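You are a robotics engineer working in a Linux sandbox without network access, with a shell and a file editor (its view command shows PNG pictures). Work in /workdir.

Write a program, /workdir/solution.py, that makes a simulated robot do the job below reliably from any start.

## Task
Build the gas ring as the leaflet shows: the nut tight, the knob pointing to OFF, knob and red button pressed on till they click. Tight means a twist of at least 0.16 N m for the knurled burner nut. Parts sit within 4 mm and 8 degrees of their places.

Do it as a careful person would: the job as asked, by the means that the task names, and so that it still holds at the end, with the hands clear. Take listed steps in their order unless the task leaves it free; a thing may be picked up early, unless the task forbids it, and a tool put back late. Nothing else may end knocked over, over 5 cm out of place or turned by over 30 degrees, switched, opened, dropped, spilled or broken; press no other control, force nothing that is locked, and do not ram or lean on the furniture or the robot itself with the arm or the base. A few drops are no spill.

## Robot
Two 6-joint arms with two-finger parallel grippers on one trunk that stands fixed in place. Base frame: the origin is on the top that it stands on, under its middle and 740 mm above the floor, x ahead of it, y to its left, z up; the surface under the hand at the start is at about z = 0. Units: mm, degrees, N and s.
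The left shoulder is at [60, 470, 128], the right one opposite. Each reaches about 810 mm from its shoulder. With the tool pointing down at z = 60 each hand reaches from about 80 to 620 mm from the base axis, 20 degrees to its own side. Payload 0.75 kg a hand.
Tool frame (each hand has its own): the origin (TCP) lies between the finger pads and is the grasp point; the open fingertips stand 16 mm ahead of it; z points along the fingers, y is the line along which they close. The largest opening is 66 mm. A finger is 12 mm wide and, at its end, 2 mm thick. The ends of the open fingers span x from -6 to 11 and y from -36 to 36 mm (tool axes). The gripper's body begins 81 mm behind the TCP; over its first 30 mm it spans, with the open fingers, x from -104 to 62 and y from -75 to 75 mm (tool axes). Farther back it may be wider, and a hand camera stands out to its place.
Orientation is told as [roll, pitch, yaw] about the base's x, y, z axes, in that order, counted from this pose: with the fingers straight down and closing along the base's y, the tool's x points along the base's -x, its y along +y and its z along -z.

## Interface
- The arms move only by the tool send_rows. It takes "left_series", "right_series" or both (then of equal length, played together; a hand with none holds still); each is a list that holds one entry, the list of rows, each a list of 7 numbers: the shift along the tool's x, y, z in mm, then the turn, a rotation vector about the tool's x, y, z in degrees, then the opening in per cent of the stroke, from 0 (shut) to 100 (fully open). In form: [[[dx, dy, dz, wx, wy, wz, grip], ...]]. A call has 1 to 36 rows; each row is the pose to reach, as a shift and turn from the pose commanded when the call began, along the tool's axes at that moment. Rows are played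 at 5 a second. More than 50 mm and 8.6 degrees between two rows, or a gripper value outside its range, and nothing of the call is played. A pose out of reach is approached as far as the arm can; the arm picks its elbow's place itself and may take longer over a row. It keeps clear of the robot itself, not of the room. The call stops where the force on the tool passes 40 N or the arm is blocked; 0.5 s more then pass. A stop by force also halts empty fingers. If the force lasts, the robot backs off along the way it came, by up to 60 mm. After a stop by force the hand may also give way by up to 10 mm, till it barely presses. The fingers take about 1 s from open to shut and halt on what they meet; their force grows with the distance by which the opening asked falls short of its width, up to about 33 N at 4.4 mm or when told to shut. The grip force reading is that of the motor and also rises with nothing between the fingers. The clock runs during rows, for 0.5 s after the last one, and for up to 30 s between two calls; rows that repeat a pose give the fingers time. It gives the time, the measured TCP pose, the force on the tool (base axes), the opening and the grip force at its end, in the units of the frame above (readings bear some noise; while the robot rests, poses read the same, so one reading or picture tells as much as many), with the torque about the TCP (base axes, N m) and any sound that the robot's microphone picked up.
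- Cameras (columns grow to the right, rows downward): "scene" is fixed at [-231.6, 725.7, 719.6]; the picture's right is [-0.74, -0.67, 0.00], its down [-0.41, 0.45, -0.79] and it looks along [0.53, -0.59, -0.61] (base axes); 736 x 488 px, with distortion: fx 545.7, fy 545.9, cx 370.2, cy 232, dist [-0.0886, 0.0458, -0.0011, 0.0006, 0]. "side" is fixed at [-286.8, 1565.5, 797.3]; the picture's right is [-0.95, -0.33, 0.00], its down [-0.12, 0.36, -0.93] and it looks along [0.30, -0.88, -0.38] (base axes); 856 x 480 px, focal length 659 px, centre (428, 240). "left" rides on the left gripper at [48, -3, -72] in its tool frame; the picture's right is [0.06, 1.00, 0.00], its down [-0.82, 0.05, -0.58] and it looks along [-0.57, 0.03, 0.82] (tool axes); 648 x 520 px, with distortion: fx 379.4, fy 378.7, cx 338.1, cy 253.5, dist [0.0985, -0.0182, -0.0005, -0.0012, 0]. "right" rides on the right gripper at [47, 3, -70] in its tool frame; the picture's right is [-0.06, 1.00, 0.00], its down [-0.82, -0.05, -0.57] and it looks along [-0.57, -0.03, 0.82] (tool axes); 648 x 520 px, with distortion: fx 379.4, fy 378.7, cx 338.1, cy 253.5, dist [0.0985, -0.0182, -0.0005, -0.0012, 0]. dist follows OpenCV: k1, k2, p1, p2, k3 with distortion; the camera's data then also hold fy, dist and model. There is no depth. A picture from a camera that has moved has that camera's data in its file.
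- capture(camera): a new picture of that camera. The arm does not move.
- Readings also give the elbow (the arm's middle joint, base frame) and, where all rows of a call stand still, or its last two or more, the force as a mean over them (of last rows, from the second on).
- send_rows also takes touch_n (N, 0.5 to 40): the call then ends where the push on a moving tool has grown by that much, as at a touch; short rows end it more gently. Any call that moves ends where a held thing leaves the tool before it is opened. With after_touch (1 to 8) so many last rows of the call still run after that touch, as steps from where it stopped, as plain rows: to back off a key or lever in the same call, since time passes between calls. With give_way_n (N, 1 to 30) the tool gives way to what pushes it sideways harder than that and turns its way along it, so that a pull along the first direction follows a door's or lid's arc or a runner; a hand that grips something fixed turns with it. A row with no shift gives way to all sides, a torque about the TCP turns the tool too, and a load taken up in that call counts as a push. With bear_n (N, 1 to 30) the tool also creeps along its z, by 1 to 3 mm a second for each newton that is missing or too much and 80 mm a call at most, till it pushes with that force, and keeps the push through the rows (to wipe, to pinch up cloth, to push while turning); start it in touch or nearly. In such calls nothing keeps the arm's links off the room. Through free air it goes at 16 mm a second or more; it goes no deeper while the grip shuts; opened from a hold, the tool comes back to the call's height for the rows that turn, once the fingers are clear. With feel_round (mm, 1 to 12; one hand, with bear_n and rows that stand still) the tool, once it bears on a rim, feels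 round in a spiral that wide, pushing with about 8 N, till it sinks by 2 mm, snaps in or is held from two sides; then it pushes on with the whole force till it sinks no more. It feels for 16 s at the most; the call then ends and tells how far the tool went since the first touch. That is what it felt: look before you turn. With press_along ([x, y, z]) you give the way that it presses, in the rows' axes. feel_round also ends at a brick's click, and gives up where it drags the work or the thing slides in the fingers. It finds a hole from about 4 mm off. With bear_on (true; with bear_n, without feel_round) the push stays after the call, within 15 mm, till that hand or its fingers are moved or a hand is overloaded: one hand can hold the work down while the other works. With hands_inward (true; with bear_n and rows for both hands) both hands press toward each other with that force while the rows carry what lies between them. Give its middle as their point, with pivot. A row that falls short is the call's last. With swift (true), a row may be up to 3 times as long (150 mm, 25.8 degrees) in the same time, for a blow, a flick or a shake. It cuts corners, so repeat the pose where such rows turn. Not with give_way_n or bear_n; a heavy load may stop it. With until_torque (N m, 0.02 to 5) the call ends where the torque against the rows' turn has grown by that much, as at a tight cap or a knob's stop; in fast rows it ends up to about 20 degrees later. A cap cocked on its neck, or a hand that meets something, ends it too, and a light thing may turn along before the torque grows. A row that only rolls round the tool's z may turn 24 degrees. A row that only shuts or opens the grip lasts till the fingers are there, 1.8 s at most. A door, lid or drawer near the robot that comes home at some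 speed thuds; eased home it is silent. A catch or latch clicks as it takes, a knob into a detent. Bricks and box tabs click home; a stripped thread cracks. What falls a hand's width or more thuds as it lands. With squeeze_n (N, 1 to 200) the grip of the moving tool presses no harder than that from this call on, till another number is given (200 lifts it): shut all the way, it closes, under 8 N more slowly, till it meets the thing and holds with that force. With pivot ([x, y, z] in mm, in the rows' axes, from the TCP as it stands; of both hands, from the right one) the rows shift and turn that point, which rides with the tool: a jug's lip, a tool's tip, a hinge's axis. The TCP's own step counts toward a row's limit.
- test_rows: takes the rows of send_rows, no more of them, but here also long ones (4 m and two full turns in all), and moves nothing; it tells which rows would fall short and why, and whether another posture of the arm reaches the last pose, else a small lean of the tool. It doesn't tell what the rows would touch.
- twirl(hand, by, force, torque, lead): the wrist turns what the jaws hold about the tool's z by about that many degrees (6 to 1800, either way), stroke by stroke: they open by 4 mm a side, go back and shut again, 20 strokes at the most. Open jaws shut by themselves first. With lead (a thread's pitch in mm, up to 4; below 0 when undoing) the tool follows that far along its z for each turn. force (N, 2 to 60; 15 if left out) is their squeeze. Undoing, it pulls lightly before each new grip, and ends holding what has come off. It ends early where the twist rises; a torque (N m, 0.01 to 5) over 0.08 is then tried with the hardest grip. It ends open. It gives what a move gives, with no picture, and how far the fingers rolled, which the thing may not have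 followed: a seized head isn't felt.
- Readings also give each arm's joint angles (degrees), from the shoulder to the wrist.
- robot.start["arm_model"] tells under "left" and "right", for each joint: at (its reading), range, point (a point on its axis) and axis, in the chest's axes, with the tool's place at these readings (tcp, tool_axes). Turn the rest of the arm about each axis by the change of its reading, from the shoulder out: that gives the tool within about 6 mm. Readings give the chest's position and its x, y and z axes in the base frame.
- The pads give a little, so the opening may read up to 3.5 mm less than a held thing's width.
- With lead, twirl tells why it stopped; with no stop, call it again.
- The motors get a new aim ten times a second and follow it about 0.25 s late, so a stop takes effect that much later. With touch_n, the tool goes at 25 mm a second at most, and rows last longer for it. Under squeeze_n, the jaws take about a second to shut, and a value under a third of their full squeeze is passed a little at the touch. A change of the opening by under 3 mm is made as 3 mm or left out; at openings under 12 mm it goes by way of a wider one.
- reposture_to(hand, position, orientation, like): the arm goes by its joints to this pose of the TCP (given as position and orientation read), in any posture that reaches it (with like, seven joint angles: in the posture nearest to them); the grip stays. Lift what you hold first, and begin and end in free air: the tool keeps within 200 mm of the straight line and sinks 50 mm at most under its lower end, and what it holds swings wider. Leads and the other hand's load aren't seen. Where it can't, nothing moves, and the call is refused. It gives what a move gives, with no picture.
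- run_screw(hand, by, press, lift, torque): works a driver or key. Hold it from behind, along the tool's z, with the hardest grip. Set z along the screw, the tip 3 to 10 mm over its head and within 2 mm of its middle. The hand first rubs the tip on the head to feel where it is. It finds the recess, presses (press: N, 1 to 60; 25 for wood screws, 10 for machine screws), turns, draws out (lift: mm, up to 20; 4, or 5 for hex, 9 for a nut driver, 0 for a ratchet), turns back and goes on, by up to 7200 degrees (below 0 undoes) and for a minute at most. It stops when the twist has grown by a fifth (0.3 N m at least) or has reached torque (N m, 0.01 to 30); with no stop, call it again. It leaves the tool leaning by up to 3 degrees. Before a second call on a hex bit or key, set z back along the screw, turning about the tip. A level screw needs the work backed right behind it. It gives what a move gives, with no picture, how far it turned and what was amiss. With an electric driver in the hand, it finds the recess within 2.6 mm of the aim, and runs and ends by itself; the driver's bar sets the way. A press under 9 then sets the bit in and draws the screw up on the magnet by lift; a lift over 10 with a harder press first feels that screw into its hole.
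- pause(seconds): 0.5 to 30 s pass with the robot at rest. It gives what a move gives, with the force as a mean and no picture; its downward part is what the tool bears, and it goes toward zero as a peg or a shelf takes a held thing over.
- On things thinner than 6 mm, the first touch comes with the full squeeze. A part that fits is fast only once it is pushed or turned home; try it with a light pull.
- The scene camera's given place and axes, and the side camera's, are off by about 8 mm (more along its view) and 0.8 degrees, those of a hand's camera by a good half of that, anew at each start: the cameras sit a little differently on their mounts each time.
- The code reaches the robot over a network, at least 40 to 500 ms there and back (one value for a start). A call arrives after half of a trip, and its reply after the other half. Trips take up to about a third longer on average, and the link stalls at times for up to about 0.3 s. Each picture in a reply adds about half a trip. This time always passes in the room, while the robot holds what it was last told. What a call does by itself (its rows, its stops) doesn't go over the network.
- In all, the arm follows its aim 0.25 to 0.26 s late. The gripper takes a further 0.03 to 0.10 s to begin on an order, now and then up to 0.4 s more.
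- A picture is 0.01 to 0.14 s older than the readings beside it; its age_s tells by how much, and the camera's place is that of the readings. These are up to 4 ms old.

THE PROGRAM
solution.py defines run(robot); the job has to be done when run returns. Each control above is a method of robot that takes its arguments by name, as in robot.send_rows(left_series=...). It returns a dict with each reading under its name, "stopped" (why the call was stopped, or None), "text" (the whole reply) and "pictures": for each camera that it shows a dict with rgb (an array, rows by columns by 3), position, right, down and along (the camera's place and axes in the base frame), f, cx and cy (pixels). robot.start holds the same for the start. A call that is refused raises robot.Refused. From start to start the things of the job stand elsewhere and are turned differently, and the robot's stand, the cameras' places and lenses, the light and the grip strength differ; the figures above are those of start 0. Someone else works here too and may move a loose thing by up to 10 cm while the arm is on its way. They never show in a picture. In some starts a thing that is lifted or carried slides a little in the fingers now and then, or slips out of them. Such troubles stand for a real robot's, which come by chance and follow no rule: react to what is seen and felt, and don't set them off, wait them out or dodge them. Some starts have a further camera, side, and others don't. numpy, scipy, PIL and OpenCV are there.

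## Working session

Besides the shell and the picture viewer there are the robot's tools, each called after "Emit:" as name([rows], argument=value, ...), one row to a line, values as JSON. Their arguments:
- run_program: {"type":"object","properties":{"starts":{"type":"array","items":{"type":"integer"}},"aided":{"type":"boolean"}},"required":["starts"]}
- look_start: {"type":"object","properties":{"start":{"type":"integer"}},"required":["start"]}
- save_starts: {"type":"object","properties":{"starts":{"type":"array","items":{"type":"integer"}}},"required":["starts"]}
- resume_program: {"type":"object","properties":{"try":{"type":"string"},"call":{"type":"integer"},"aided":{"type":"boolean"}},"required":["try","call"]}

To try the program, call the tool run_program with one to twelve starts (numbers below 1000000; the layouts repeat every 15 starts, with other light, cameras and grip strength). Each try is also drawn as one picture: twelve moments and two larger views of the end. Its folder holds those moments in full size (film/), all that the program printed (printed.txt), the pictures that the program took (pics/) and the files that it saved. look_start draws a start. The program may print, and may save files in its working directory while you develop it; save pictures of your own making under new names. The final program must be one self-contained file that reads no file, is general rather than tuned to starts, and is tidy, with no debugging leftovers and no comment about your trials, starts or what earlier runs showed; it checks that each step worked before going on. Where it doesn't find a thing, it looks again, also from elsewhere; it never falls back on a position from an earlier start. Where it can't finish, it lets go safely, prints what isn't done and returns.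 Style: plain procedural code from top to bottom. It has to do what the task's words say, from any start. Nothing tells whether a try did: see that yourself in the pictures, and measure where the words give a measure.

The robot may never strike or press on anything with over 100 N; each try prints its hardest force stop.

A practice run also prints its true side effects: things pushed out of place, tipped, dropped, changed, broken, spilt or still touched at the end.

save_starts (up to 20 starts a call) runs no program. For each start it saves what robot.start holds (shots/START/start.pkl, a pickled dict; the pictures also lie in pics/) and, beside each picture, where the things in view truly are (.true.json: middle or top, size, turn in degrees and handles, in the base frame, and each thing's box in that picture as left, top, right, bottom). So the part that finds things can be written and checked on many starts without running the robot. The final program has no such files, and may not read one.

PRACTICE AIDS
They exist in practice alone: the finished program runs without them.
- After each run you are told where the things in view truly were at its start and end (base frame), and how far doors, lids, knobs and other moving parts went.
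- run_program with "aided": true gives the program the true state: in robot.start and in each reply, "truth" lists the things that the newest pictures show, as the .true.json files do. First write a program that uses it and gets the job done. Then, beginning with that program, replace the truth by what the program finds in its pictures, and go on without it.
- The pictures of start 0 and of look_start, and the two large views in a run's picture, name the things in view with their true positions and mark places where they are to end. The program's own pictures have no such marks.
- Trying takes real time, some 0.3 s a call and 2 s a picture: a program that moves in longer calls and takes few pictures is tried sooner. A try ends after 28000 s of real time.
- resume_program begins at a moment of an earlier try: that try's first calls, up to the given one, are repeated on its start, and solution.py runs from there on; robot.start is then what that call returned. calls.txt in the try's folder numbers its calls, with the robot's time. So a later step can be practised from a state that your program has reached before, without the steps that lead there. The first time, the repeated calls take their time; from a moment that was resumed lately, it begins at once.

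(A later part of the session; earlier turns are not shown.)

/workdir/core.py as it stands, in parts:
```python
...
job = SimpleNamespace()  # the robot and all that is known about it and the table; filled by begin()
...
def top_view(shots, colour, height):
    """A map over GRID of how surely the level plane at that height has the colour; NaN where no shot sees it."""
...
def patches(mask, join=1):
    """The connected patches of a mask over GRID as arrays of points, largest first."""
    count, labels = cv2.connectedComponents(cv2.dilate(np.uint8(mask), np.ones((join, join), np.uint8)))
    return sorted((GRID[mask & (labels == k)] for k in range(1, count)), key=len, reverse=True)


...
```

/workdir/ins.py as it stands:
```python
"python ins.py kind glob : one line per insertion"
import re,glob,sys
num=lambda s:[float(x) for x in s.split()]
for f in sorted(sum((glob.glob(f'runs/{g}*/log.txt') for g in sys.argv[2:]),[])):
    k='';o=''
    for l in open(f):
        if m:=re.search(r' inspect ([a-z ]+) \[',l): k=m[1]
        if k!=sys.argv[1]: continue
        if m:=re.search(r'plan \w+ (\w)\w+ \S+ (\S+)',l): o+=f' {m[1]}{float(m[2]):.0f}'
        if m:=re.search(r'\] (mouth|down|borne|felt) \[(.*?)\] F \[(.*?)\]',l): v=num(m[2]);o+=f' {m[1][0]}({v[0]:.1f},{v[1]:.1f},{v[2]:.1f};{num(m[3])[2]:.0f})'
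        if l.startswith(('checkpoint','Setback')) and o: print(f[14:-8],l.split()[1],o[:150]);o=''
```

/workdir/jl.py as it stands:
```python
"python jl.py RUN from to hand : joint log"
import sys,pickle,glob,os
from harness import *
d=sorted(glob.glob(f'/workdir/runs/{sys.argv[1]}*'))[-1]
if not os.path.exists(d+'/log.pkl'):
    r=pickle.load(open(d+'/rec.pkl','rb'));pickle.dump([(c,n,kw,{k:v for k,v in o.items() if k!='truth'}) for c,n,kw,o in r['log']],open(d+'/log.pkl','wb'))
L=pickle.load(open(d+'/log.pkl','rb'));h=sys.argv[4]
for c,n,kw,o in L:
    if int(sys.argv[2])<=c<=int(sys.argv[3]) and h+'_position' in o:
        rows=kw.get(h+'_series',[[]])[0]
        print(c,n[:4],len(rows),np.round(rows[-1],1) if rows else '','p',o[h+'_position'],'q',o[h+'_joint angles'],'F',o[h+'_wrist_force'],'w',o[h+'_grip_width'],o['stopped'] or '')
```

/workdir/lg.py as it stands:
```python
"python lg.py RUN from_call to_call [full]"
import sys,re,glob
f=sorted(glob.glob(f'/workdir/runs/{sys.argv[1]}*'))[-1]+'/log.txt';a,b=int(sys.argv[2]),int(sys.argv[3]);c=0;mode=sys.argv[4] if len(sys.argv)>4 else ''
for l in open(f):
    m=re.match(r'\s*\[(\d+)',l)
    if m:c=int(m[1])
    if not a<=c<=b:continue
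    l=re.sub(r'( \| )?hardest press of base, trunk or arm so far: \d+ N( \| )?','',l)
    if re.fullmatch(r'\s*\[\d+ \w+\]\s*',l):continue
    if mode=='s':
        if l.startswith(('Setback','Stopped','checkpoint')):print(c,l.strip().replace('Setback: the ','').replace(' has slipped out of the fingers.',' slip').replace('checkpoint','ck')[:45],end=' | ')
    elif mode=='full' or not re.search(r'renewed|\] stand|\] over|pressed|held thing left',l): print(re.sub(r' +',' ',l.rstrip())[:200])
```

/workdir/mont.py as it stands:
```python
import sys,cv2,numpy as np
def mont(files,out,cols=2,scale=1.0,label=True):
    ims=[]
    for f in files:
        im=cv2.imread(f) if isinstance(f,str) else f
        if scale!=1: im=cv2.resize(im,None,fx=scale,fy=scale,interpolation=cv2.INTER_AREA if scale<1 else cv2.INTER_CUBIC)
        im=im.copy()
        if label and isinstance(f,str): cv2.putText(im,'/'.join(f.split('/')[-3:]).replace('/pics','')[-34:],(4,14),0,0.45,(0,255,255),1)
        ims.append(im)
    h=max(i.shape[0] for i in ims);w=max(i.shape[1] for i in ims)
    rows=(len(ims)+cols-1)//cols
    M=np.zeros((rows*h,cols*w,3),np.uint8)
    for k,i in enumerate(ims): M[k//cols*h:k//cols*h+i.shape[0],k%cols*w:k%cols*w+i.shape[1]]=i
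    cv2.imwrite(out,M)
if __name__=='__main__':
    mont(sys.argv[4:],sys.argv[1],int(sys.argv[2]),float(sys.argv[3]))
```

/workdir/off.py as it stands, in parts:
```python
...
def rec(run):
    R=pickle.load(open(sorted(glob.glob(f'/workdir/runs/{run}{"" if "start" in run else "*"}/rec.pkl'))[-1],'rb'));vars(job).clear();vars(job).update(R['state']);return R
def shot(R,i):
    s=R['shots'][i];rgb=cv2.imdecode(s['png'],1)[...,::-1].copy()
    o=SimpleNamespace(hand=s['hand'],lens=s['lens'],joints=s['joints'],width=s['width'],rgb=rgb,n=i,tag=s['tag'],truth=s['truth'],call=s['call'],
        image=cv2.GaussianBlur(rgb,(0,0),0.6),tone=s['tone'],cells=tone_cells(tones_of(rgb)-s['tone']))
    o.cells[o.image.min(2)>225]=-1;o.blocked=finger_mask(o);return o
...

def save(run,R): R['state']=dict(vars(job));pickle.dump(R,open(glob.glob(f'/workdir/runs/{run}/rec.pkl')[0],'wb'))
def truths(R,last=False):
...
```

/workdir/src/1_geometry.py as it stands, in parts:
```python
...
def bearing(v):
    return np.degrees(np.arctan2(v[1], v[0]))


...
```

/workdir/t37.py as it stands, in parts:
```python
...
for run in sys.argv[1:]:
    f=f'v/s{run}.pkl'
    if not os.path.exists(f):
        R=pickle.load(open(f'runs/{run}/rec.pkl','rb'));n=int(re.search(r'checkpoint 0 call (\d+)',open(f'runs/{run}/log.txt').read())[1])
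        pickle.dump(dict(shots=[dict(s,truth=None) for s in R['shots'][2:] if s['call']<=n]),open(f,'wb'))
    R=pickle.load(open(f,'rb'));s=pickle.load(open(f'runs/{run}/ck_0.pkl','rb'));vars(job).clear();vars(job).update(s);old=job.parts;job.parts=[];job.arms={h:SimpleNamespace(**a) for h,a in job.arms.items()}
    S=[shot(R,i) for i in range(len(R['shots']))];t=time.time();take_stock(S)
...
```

```bash
cd /workdir && for k in "drip ring" cross nut head knob button; do echo "== $k: plain"; python ins.py "$k" 039 | grep -v "[fb](\|m(.*m(" | sed -E 's/\([^,]*,[^,]*,([^;]*);[^)]*\)/\1/g' | awk '{printf "%s%s ",$4,$5}'; echo; python ins.py "$k" 039 | grep "[fb](\|m(.*m("; done
```

```text
== drip ring: plain
m14.7d0.8  m15.1d-0.1 m14.8d0.3 m14.2d-0.1 m15.0d0.4 m16.8d0.0 m16.4d-0.0 m15.8d0.6 m16.2d0.0 m15.8d0.6 m15.4d0.9 
68 1  l0 m(0.5,0.6,16.4;-0) d(1.2,0.8,1.7;2) m(0.1,0.2,16.3;0) d(-0.4,0.4,0.7;1)
== cross: plain
m9.6d-0.1 m9.5d0.5 m10.1d0.2 m10.1d2.3 m10.8d0.1 m10.2d0.4 m10.1d0.7 m12.1d0.2 m10.9d0.1 
67 2  r10 m(0.4,0.3,13.5;-1) d(0.5,0.7,3.2;-1) b(0.0,-0.2,-0.2;0)
68 2  r6 m(1.0,-0.0,12.7;-0) d(0.9,0.7,3.1;-1) b(0.5,-0.1,-0.1;-1)
70 2  r5 m(1.2,0.9,14.7;12) m(0.1,0.4,10.5;-1) d(0.6,0.6,-0.2;-0)
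== nut: plain
m5.8 m6.3 m7.1d6.3 m7.1d5.4  m7.3d4.6 m6.7 m7.1d6.0 m6.9 m6.4 m8.3d6.2 m6.5 
66 3  l16 m(0.1,0.5,9.6;15) d(0.2,0.4,9.4;15) b(0.3,0.4,9.4;17)
== head: plain
m2.8d0.3 m4.9d1.0 m7.1d0.3 m5.2d0.7 m5.4d0.8 m6.1d1.1 m3.5d0.7 m4.2d0.3 m4.5d0.6 m4.7d1.2 m2.7d0.5 m4.7d1.0 m3.4d0.8 m5.1d0.7 m6.6d1.4 m5.2d0.3 m5.0d0.4   m3.4d1.0 m5.5d0.3 m6.7d0.8 m5.0d0.8 m7.4d1.8  m4.9d0.5 m6.0d-0.1 r0 m5.8d0.6 m5.3d0.8 m6.6d1.2 m6.5d1.3 m3.1d0.1 m3.5d0.7 m3.8d-0.1 m4.6d0.6 m7.1d1.3 m3.6d0.3 m5.0d0.6 m4.9d1.4 m6.7d1.1  m6.1d0.6 m2.7d0.5 m4.1d0.9 m5.5d1.0 m6.0d1.0 m7.0d2.8 m6.9d0.1 m7.2d1.6 
64 5  r19 m(0.9,1.4,11.4;-0) m(-0.1,0.7,4.2;2) d(-0.3,0.8,0.9;12)
64 6  r11 m(-0.0,0.2,6.3;1) d(1.4,0.2,3.7;10) b(1.4,0.1,3.7;7)
65 6  r9 m(0.0,0.5,9.7;2) f(0.9,0.1,0.1;2)
67 4  r19 m(0.2,0.9,9.4;5) d(0.3,1.0,8.9;14) b(0.5,1.1,0.2;9)
== knob: plain
m3.2d1.7 m2.7 m1.2 l0 m2.7 m2.1 m2.6 m2.6 
60 12  l6 m(0.3,-0.4,8.3;17) f(-0.1,-0.4,0.9;2)
66 12  l1 m(-0.1,-0.3,8.2;16) f(-0.3,-0.3,0.4;8)
69 12  l19 m(0.1,-0.6,9.4;19) f(-0.1,-0.4,-0.1;-0)
71 12  l4 m(-0.9,-0.9,9.3;19) m(-0.1,0.3,1.9;2)
== button: plain
m1.5 m1.4 m4.0d2.3 m1.7 
63 13  l4 m(0.5,-0.3,7.3;18) f(-0.3,0.7,-1.4;2)
65 13  l11 m(-0.5,-1.9,9.3;11) m(-0.1,-0.5,2.6;2)
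66 13  l1 m(-0.2,-0.3,8.7;17) f(-0.3,0.0,0.8;7)
68 13  l1 m(-0.1,-0.1,8.2;15) f(-0.2,0.6,-1.1;5)
69 13  l1 m(0.5,-0.5,9.0;17) f(-0.4,-0.1,0.3;7)
70 13  l1 m(1.4,-0.7,7.7;17) m(1.3,-0.5,7.5;12) m(1.0,-0.4,3.2;2) d(0.8,-0.3,2.0;4)
71 13  l10 m(0.7,-1.7,9.2;15) m(0.1,-0.0,8.1;18) f(-0.3,0.3,-0.9;7)
```

```bash
cd /workdir && python lg.py 039_start61 742 802 | cut -c1-170; echo; python lg.py 039_start65 768 830 | cut -c1-150 | head -14; echo; python lg.py 039_start66 552 600 | cut -c1-150| head -14; echo; python lg.py 039_start66 376 430 | cut -c1-150| head -12; python lg.py 039_start61 88 130 | cut -c1-150| head -9
```

```text
[750]#173 inspect support [ 426.1 -215.1 9.2] 3.65 0.84 0.69
 truth 388 -218 28 yaw 0.0 tilt 4 | mine [ 503. -216.5 29.3] -0.3 3.6
[750] plan inf right 110.01 2.61
[753]#175 before grip [-0.43 0.46 0.4 -0.04 -0.03 0.12] 0.96 0.82
[756]#176 before grip [ 0.23 0.04 -0.76 -0. 0.16 0.04] 0.94 0.87
[759] grip 8.40 [-0.15 -0.26 -0.41 0.05 0.12 0.17]
[762] plan inf right 17.62 47.00
Setback: the support cannot be passed to the left hand.
[786]#179 inspect support [ 249.7 -199.1 11.7] 27.28 0.76 0.55
 truth 206 -200 16 yaw 0.0 tilt 28 | mine [ 321.5 -198.4 16. ] -0.1 27.3
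[786] plan inf right 19.26 47.73
[789]#181 before grip [-1.6 -0. -0.4 0.4 0.2 0. ] 0.97 0.78
[798]#182 before grip [ 0.14 -0.04 0.07 0.08 -0.03 0.09] 0.97 0.82
 [799 send_rows] stopped in row 5 (right hand): the force on the tool passed its limit at 42 N (the readings are from after the stop)
 [801 send_rows] stopped in row 4 (right hand): the force on the tool passed its limit at 46 N (the readings are from after the stop)
[801] grip 66.00 [ 7.3 4.4 10. 0.7 -1.8 -1.1]
Setback: the fingers have not closed on the support.

[777]#181 inspect knob [205.1 458.1 -1.1] 0.73 0.86 0.89
 truth 206 458 13 yaw -159.0 tilt 0 | mine [205. 458.7 12.1] -69.0 0.7
[794] plan inf left 113.15 9.27
[798]#183 before grip [-0.6 -0.1 1.1 0.3 -0.2 0.5] 0.83 0.73
[801]#184 before grip [-0.3 -0.2 1.4 -0. 0.2 0.2] 0.79 0.87
[804] grip 30.90 [-0.19 -0.4 -0.36 -0.11 0.23 0.16]
[807] plan 20 left 0.00 0.00
Setback: the knob cannot be passed to the right hand.
[828]#187 inspect knob [300.2 251.6 9.1] 0.36 0.84 0.88
 truth 299 250 21 yaw -91.0 tilt 0 | mine [298. 251.3 22.3] -1.4 0.4
[828] plan 20 left 0.00 0.36

[561]#129 inspect head [ 165.1 -433.7 15.7] 89.68 0.95 0.81
 truth 181 -432 15 yaw -92.0 tilt 90 | mine [ 180.2 -432.8 15.8] -29.2 89.7
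[564] plan inf right 110.65 19.68
[567]#131 before grip [-0.17 -0.25 0.13 0.06 0.61 0.18] 0.91 0.76
[570]#132 before grip [ 0.21 0.26 0.17 -0.08 0.43 0.1 ] 0.89 0.76
[573] grip 29.30 [-0.02 -0.54 0.01 -0.05 0.33 -0.01]
[576] plan inf right 10.59 0.00
Setback: the head cannot be passed to the left hand.
[600]#135 inspect head [ 296.9 -227.9 23.2] 89.85 0.82 0.90
 truth 312 -227 23 yaw -91.0 tilt 90 | mine [ 311.9 -226.8 23.2] -57.7 89.9
[600] plan inf right 10.61 0.26

[384]#87 inspect head [ 91.9 -258.7 0.3] 0.43 0.93 0.89
 truth 91 -258 17 yaw 32.0 tilt 0 | mine [ 90. -257.2 17.3] -1.9 0.4
[385] plan 20 right 1.92 19.77
[389]#89 before grip [-0.5 0.4 1.5 -0. -0. -0. ] 0.95 0.95
[392]#90 before grip [ 0. 0. 0. 0. -0. -0.] 0.00 -0.00
Setback: the head is not where it was.
[425] askew [0.12 0.11 0.11 0.11 0.11 0.1 0.1 0.09 0.09 0.09 0.09 0.08 0.08 0.07 0.06 0.04] 0.10 0.00
[425] usual or askew None None
[425]#95 not found head [ 92. -258.5 17.3]
[425]#96 not found head [ 92. -258.5 17.3]
[425]#97 not found head [ 92. -258.5 17.3]
[95]#28 inspect drip ring [343.6 286.7 7.7] 0.22 0.89 0.82
 truth 342 285 21 yaw -90.0 tilt 0 | mine [458.5 286.4 20.7] 0.8 0.2
[95] plan 20 left 0.00 0.22
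[99]#30 before grip [-0.97 0.46 0.72 -0.15 0.48 0.08] 0.92 0.79
[103]#31 before grip [ 0.19 -0.73 0.37 0.51 -0.01 0.52] 0.25 -0.09
Setback: the drip ring is not where it was.
[122]#34 inspect drip ring [322.7 308.8 7.8] 0.26 0.88 0.79
 truth 321 308 21 yaw -90.0 tilt 0 | mine [437.7 308.7 20.8] 0.4 0.3
[122] plan 20 left 0.00 0.26
```

```bash
cd /workdir && export OMP_NUM_THREADS=1 && cat > t39.py <<'EOF'
from off import *
import time,re,os
core.note=lambda *a,**k:None
def load(run):
    f=f'v/s{run}.pkl'
    if not os.path.exists(f):
        R=pickle.load(open(f'runs/{run}/rec.pkl','rb'));n=int(re.search(r'checkpoint 0 call (\d+)',open(f'runs/{run}/log.txt').read())[1])
        pickle.dump(dict(shots=[dict(s,truth=None) for s in R['shots'][2:] if s['call']<=n]),open(f,'wb'))
    R=pickle.load(open(f,'rb'));s=pickle.load(open(f'runs/{run}/ck_0.pkl','rb'));vars(job).clear();vars(job).update(s);job.old=job.parts;job.parts=[];job.arms={h:SimpleNamespace(**a) for h,a in job.arms.items()}
    return [shot(R,i) for i in range(len(R['shots']))]
if __name__=='__main__':
    for f in sorted(glob.glob('runs/0[23]*/ck_0.pkl')):
        s=pickle.load(open(f,'rb'));print(f[5:16].replace('start',''),*s['mat'][:2,3].round(),round(bearing(s['mat'][:3,0]),1),len(s['parts']),len(s['scenery']),end=' | ')
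    for k in range(60,72): load(f'039_start{k}')
    S=load('039_start61');m=np.uint8(np.nan_to_num(top_view(S,'mat',8),nan=0.3)*255)
    print([(len(p),p.mean(0)) for p in patches(top_view(S,'mat',8)>0.6)[:4]])
    mont([cv2.resize(cv2.cvtColor(m[::-1,::-1],8),(648,520)),cv2.resize(cv2.imread(sorted(glob.glob('runs/039_start61/film/*'))[9]),(648,520))]+[S[i].rgb[...,::-1] for i in (12,25)],'v/a.png',2,1)
EOF
python t39.py; python jl.py 039_start61 789 802 right | cut -c1-200
```

```text
027_16 310.0 22.0 0.5 13 3 | 027_20 312.0 21.0 0.7 12 3 | 027_21 309.0 19.0 -0.0 12 3 | 027_22 304.0 18.0 -0.5 12 3 | 027_28 302.0 18.0 -0.6 13 3 | 027_29 306.0 22.0 0.3 13 3 | 030_27 304.0 22.0 0.3 13 3 | 030_30 302.0 21.0 0.0 13 3 | 030_32 314.0 19.0 -0.5 13 3 | 030_33 305.0 21.0 0.2 13 3 | 030_34 307.0 19.0 -0.2 13 3 | 030_38 301.0 19.0 0.3 13 3 | 030_39 309.0 21.0 -0.1 13 3 | 030_41 306.0 19.0 -0.3 13 3 | 032_27 304.0 21.0 0.3 13 3 | 032_38 301.0 19.0 0.3 12 3 | 032_40 311.0 18.0 -0.4 13 3 | 032_43 303.0 18.0 -0.6 13 3 | 038_45 302.0 21.0 0.1 12 3 | 038_46 311.0 22.0 0.4 13 3 | 038_49 307.0 18.0 -0.3 13 3 | 038_54 309.0 22.0 -0.1 13 3 | 039_60 302.0 21.0 -0.0 13 3 | 039_61 194.0 19.0 0.4 13 3 | 039_62 314.0 19.0 -0.5 13 3 | 039_63 305.0 20.0 0.2 13 3 | 039_64 307.0 18.0 -0.2 13 3 | 039_65 312.0 21.0 0.6 13 3 | 039_66 309.0 19.0 -0.0 13 3 | 039_67 304.0 18.0 -0.5 13 3 | 039_68 302.0 19.0 0.3 12 3 | 039_69 309.0 21.0 -0.1 12 3 | 039_70 311.0 17.0 -0.5 13 3 | 039_71 305.0 18.0 -0.3 13 3 | [(18538, array([303.39, -38.24])), (1206, array([348.54, 299.8 ])), (1014, array([ -58.5 , -151.56])), (489, array([415.74, 398.51]))]
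790 send 8 [12.9  1.6 30.5 -1.4 -1.6 -1.5 37.3] p [273.5, -205.1, 42.8] q [36.8, 32.2, 0.0, 93.6, 25.1, 96.8, 30.5] F [4.9, 2.8, -2.0] w 24.4 
791 send 3 [ 0.5  0.5  4.9 -0.1  0.1 -0.1 37.3] p [271.4, -204.9, 41.9] q [36.9, 31.8, 0.0, 94.3, 25.3, 96.1, 30.4] F [6.5, 2.5, 0.4] w 24.4 
792 send 3 [-8.3 -1.7 13.6  1.2  2.2  0.9 37.3] p [271.4, -204.8, 41.8] q [36.9, 31.8, 0.0, 94.4, 25.3, 96.0, 30.4] F [0.9, -1.9, 12.6] w 24.4 
793 send 3 [ 0.1  0.2  2.   0.2  0.3 -0.1 37.3] p [271.4, -204.6, 41.5] q [36.9, 31.7, 0.0, 94.5, 25.4, 95.8, 30.4] F [5.6, 0.8, 18.0] w 24.4 
794 send 3 [ 0.8 -0.2  1.9  0.4  0.5 -0.2 37.3] p [271.4, -204.6, 41.5] q [36.9, 31.7, 0.0, 94.5, 25.4, 95.8, 30.4] F [5.5, 0.4, 18.4] w 24.4 
795 send 3 [ 0.3  0.1  1.9  0.3  0.4 -0.1 37.3] p [271.4, -204.6, 41.6] q [36.9, 31.7, 0.0, 94.5, 25.4, 95.8, 30.4] F [8.0, -1.4, 19.8] w 24.4 
796 send 3 [ 0.1 -0.   1.8  0.3  0.4 -0.1 37.3] p [271.2, -205.3, 41.7] q [36.9, 31.7, 0.0, 94.5, 25.2, 95.9, 30.2] F [8.1, -1.7, 18.8] w 24.4 
797 send 3 [-0.4 -0.   1.4  0.   0.3  0.1 37.3] p [270.8, -205.8, 42.1] q [36.9, 31.7, 0.0, 94.5, 25.2, 96.1, 30.1] F [8.4, -3.5, 19.0] w 24.4 
799 send 6 [-2.3  1.1 19.  -0.2 -0.1  0.1 37.3] p [269.4, -204.6, 37.3] q [37.2, 30.8, 0.0, 96.1, 25.3, 93.2, 29.9] F [-2.5, -2.5, -0.4] w 24.4 stopped in row 5 (right hand): the force on the tool pas
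800 send 6 [ 4.7  1.4 35.   2.   5.  -0.7 37.3] p [260.1, -200.6, 37.0] q [38.0, 30.7, 0.0, 97.2, 26.5, 92.9, 30.4] F [10.3, -2.8, 31.3] w 24.4 
801 send 5 [-3.2 -4.5  9.   0.9  0.8  0.1 37.3] p [259.8, -200.3, 35.0] q [38.2, 30.5, 0.0, 97.6, 26.3, 92.1, 30.3] F [-1.8, -2.1, 4.5] w 24.4 stopped in row 4 (right hand): the force on the tool pass
802 send 3 [ 0.  -0.   0.  -0.   0.  -0.  37.3] p [259.8, -200.3, 35.0] q [38.2, 30.5, 0.0, 97.6, 26.3, 92.1, 30.3] F [-1.6, -1.5, 3.9] w 24.4 
```

View /workdir/v/a.png

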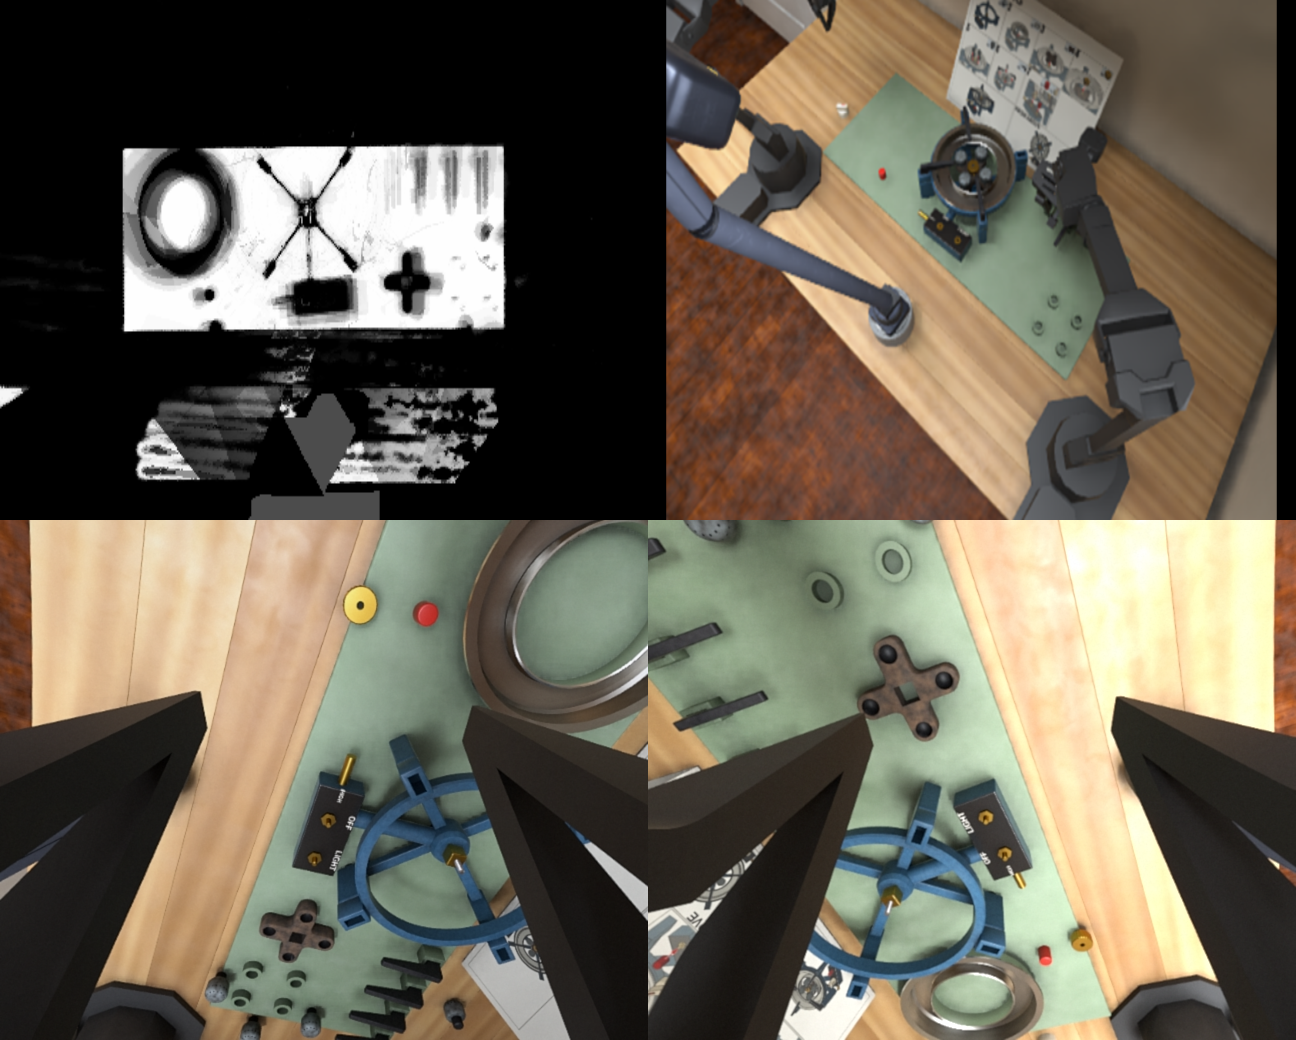

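```bash
cd /workdir && ls && wc -l src/*.py && ls runs | tail -20
```

```text
__pycache__
ba.py
build.py
cal.py
core.py
dev.py
drop_dev.py
dv.py
e1.py
ed.py
eng.py
fake.py
final.py
full_dev.py
harness.py
ins.py
jl.py
kin.py
lag.py
lg.py
mdl.py
mont.py
off.py
old
pf.py
pics
plt.py
r13.sh
res.py
runs
shots
solution.py
src
start0
sv.py
t1.py
t10.py
t11.py
t12.py
t13.py
t14.py
t15.py
t16.py
t17.py
t18.py
t19.py
t2.py
t20.py
t21.py
t22.py
t23.py
t24.py
t25.py
t26.py
t27.py
t28.py
t29.py
t3.py
t30.py
t31.py
t32.py
t33.py
t34.py
t35.py
t36.py
t37.py
t38.py
t39.py
t4.py
t5.py
t6.py
t7.py
t8.py
t9.py
v
vm.py
    92 src/1_geometry.py
   156 src/2_shapes.py
   239 src/3_arms.py
   312 src/4_vision.py
   128 src/5_room.py
   161 src/6_survey.py
   233 src/7_parts.py
   128 src/8_planning.py
   315 src/9_handling.py
   202 src/a_run.py
  1966 total
034_start43
035_start43
036_start40
037_start40
038_start45
038_start46
038_start49
038_start54
039_start60
039_start61
039_start62
039_start63
039_start64
039_start65
039_start66
039_start67
039_start68
039_start69
039_start70
039_start71
```

```bash
cd /workdir && cat src/6_survey.py
```

```text
# ---------------------------------------------------------------- calibration and survey

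GRID = np.stack(np.meshgrid(np.arange(-150, 700, 3.0), np.arange(-680, 680, 3.0), indexing="ij"), -1)
SIGHT_LINE = pose((48, 0, -72)) @ pitch(-18)  # from the hand camera past the fingertips, in the tool's axes
ARM_SPREAD = [2.5, 1.2, 1.2, 4, 2.5, 4] + [4, 4, 8, 0.5, 0.5, 0.5]  # joint offsets, then the camera's seat
CALIBRATION_SPREAD = np.array(ARM_SPREAD * 2 + [1e4] * 6)
STAND_VIEWS = [(0, 300, -10, 22), (0, 280, 45, 25), (-110, 230, 60, 18), (-120, 190, 0, 18), (-80, 240, -60, 18),
               (0, 280, -50, 22), (0, 290, 0, 48)]  # (x on the stand, distance, bearing, slant)
TABLE_VIEWS = [(330, 200, 390, 0, 15), (450, 370, 400, 0, 15), (250, 430, 400, 0, 10), (110, 310, 390, 20, 8),
               (150, 170, 380, 0, 12)]  # (x, y on the hand's own side, distance, bearing, slant)


def viewpoint(hand, target, distance, turn=0.0, slant=18.0):
    """The tool pose whose camera looks at the target from a distance, slanted away from the shoulder."""
    facing = yaw(bearing(target - SHOULDER[hand]) + turn, target) @ pitch(-slant) @ FINGERS_DOWN
    return facing @ rise(-distance) @ inv(SIGHT_LINE)


def view(hand, target, distance, turn=0.0, slant=18.0):
    """Takes a picture of the target from the nearest viewpoint that can be reached, or returns None."""
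    choices = itertools.product((0, 10, 20, -10, 30), (0, 25, -25, 50, -50), (0, -30, 40))
    for more_slant, more_turn, farther in sorted(choices, key=lambda c: norm(np.array(c) / (10, 25, 30))):
        T = viewpoint(hand, np.array(target, float), distance + farther, turn + more_turn, slant + more_slant)
        if joint_room(hand, T) > 0 and clearance(T, job.arms[hand].opening, obstacles()) > 15 and travel(hand, T):
            return look(hand)
    return None


def top_view(shots, colour, height):
    """A map over GRID of how surely the level plane at that height has the colour; NaN where no shot sees it."""
    points = np.concatenate([GRID, np.full(GRID.shape[:2] + (1,), height)], -1).reshape(-1, 3)
    total, weights = np.zeros(len(points)), np.zeros(len(points))
    for shot in shots:
        local = apply(inv(camera_of(shot)), points)
        seen = in_picture(shot, local)
        column, row = np.round(project(shot.lens, local[seen])).astype(int).T
        weight = (300 / norm(local[seen], axis=1)) ** 4 * (1 if colour == "blue" else clearness(shot, points[seen]))
        total[seen] += weight * likeness(shot, colour)[row, column]
        weights[seen] += weight
    return np.where(weights > 0.005, total / (weights + 1e-9), np.nan).reshape(GRID.shape[:2])


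def patches(mask, join=1):
    """The connected patches of a mask over GRID as arrays of points, largest first."""
    count, labels = cv2.connectedComponents(cv2.dilate(np.uint8(mask), np.ones((join, join), np.uint8)))
    return sorted((GRID[mask & (labels == k)] for k in range(1, count)), key=len, reverse=True)


def sight_stand(shot, guesses):
    """The stand's pose in the camera's axes, searched around the guesses, or None."""
    T = max((slide_to_colours([shot], STAND, guess, 70) for guess in guesses), key=lambda found: found[1])[0]
    to_camera = inv(camera_of(shot))
    best = (0.55, None)
    for turn in (0, 4, -4):
        def place(x):
            return to_camera @ nudge(T @ yaw(turn), x, (0, 0, 50))
        x, agreement = fit([(shot, STAND, place, ())], [15, 15, 15, 5, 5, 5], (24, 16, 12, 8, 8, 5, 4, 3, 3))
        if agreement[0, 0] > best[0] and agreement[0, 1] > 150:
            best = (agreement[0, 0], place(x))
        if best[0] > 0.72:
            break
    return best[1]


def find_stand(hand):
    """Looks over the table until the stand is found. Returns the shot and the stand's pose in its camera's axes."""
    for x, y, turn in [(290, 30, 0), (290, 30, 30), (300, 200, 0), (420, 50, 0), (170, 50, 0), (300, -120, 0)]:
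        shot = view(hand, (x, side_of(hand) * y, 60), 380, side_of(hand) * turn, 25)
        blue = patches(top_view([shot], "blue", 60) > 0.5, 3) if shot else []
        if blue and len(blue[0]) > 500:
            centre = np.r_[cv2.minEnclosingCircle(np.float32(blue[0]))[0], MAT_TOP]
            M = sight_stand(shot, [yaw(angle, centre) for angle in range(0, 360, 10)])
            if M is not None:
                return shot, M
    raise Setback("the stand was not found")


def adopt(x):
    """Takes x as the calibration: both arms' errors, then the places of the stand and the mat."""
    for arm, errors in zip(job.arms.values(), x[:24].reshape(2, 12)):
        arm.offsets, arm.mount = errors[:6], arm.given_mount @ pose(errors[6:9], errors[9:])
    job.stand, job.mat = (yaw(angle, (px, py, MAT_TOP)) for px, py, angle in x[24:].reshape(2, 3))
    job.calibration = x


def calibrate_roughly(sightings):
    """Makes the calibration agree with the stand's poses as the cameras saw them, but for quarter turns."""
    sightings = [(shot, nearest_turn(M, inv(camera_of(shot)) @ job.stand, 90)) for shot, M in sightings]

    def misses(x):
        adopt(x)
        steps = [step_between(M @ rise(150), inv(camera_of(shot)) @ job.stand @ rise(150)) for shot, M in sightings]
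        return np.r_[np.ravel(np.array(steps) / (0.7, 0.7, 0.7, 0.2, 0.2, 0.2)), x / CALIBRATION_SPREAD]
    adopt(least_squares(misses, job.calibration, loss="soft_l1", f_scale=2, max_nfev=12,
                        x_scale=np.minimum(CALIBRATION_SPREAD, 5)).x)


def face_stand(shots):
    """But for its valve box, the stand looks alike from four sides; this takes the quarter turn that fits best."""
    def agreement(angle):
        matches = [match_edges(shot, STAND, inv(camera_of(shot)) @ job.stand @ yaw(angle), 4) for shot in shots]
        return np.concatenate([edges.found & (np.abs(edges.offsets) < 1.5) for edges in matches]).mean()
    note('face', np.array([agreement(a) for a in range(0, 360, 90)]))
    adopt(job.calibration + np.eye(30)[26] * max(range(0, 360, 90), key=agreement))


def calibrate_finely(shots):
    """Makes the calibration agree with the edges of the stand, the mat and the fingers in all shots."""
    green = np.concatenate([patch for patch in patches(top_view(shots, "mat", MAT_TOP) > 0.6) if len(patch) > 300])
    middle, size, angle = cv2.minAreaRect(np.float32(green))
    x = np.r_[job.calibration[:27], middle, (angle + (0 if size[0] < size[1] else 90) + 90) % 180 - 90]
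    adopt(x)

    def placing(shot, name):
        def place(step):
            adopt(x + step)
            return inv(camera_of(shot)) @ getattr(job, name) if name else inv(job.arms[shot.hand].mount)
        return place

    terms = [(shot, STAND, placing(shot, "stand"), ()) for shot in shots]
    terms += [(shot, MAT, placing(shot, "mat"), [(STAND, inv(camera_of(shot)) @ job.stand)]) for shot in shots]
    for hand in HANDS:
        for shot in [shot for shot in shots if shot.hand == hand][:3]:
            bare = SimpleNamespace(**{**vars(shot), "blocked": np.zeros_like(shot.blocked)})
            terms.append((bare, shape(*finger_solids(shot.width)), placing(shot, None), ()))
    step, agreement = fit(terms, CALIBRATION_SPREAD, (20, 10, 6, 4, 3, 2))
    adopt(x + step)
    note('calibration', pooled(agreement[:len(shots)]), np.sort([a for a, n in agreement[:len(shots)] if n > 150])[:4])
    if sum(share < 0.4 for share, count in agreement[:len(shots)] if count > 150) > 2:
        raise Setback("the pictures of the stand do not agree")


def survey(hand, aside=0):
    """Pictures of the hand's own half of the table."""
    shots = [view(hand, (x, side_of(hand) * y, 10), distance, side_of(hand) * (turn + aside), slant + abs(aside) / 3)
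             for x, y, distance, turn, slant in TABLE_VIEWS]
    return [shot for shot in shots if shot]


def calibrate():
    """Finds the errors of the arms' readings and of the cameras' seats, and where the stand and the mat are."""
    sightings, shots = [], []
    for hand in HANDS:
        sightings.append(find_stand(hand))
        if len(sightings) == 1:
            first = camera_of(sightings[0][0]) @ sightings[0][1]
            adopt(np.r_[np.zeros(24), first[:2, 3], bearing(first[:3, 0]), np.zeros(3)])
        calibrate_roughly(sightings)
        for along, distance, turn, slant in STAND_VIEWS:
            shot = view(hand, apply(job.stand, (along, 0, 45)), distance, side_of(hand) * turn, slant)
            M = sight_stand(shot, [job.stand]) if shot else None
            if M is not None:
                sightings.append((shot, M))
                calibrate_roughly(sightings)
        if sum(shot.hand == hand for shot, _ in sightings) < 4:
            raise Setback(f"the {hand} camera could not be calibrated")
        face_stand([shot for shot, _ in sightings])
        shots += survey(hand)
    shots += [shot for shot, _ in sightings]
    calibrate_finely(shots)
    return shots
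```

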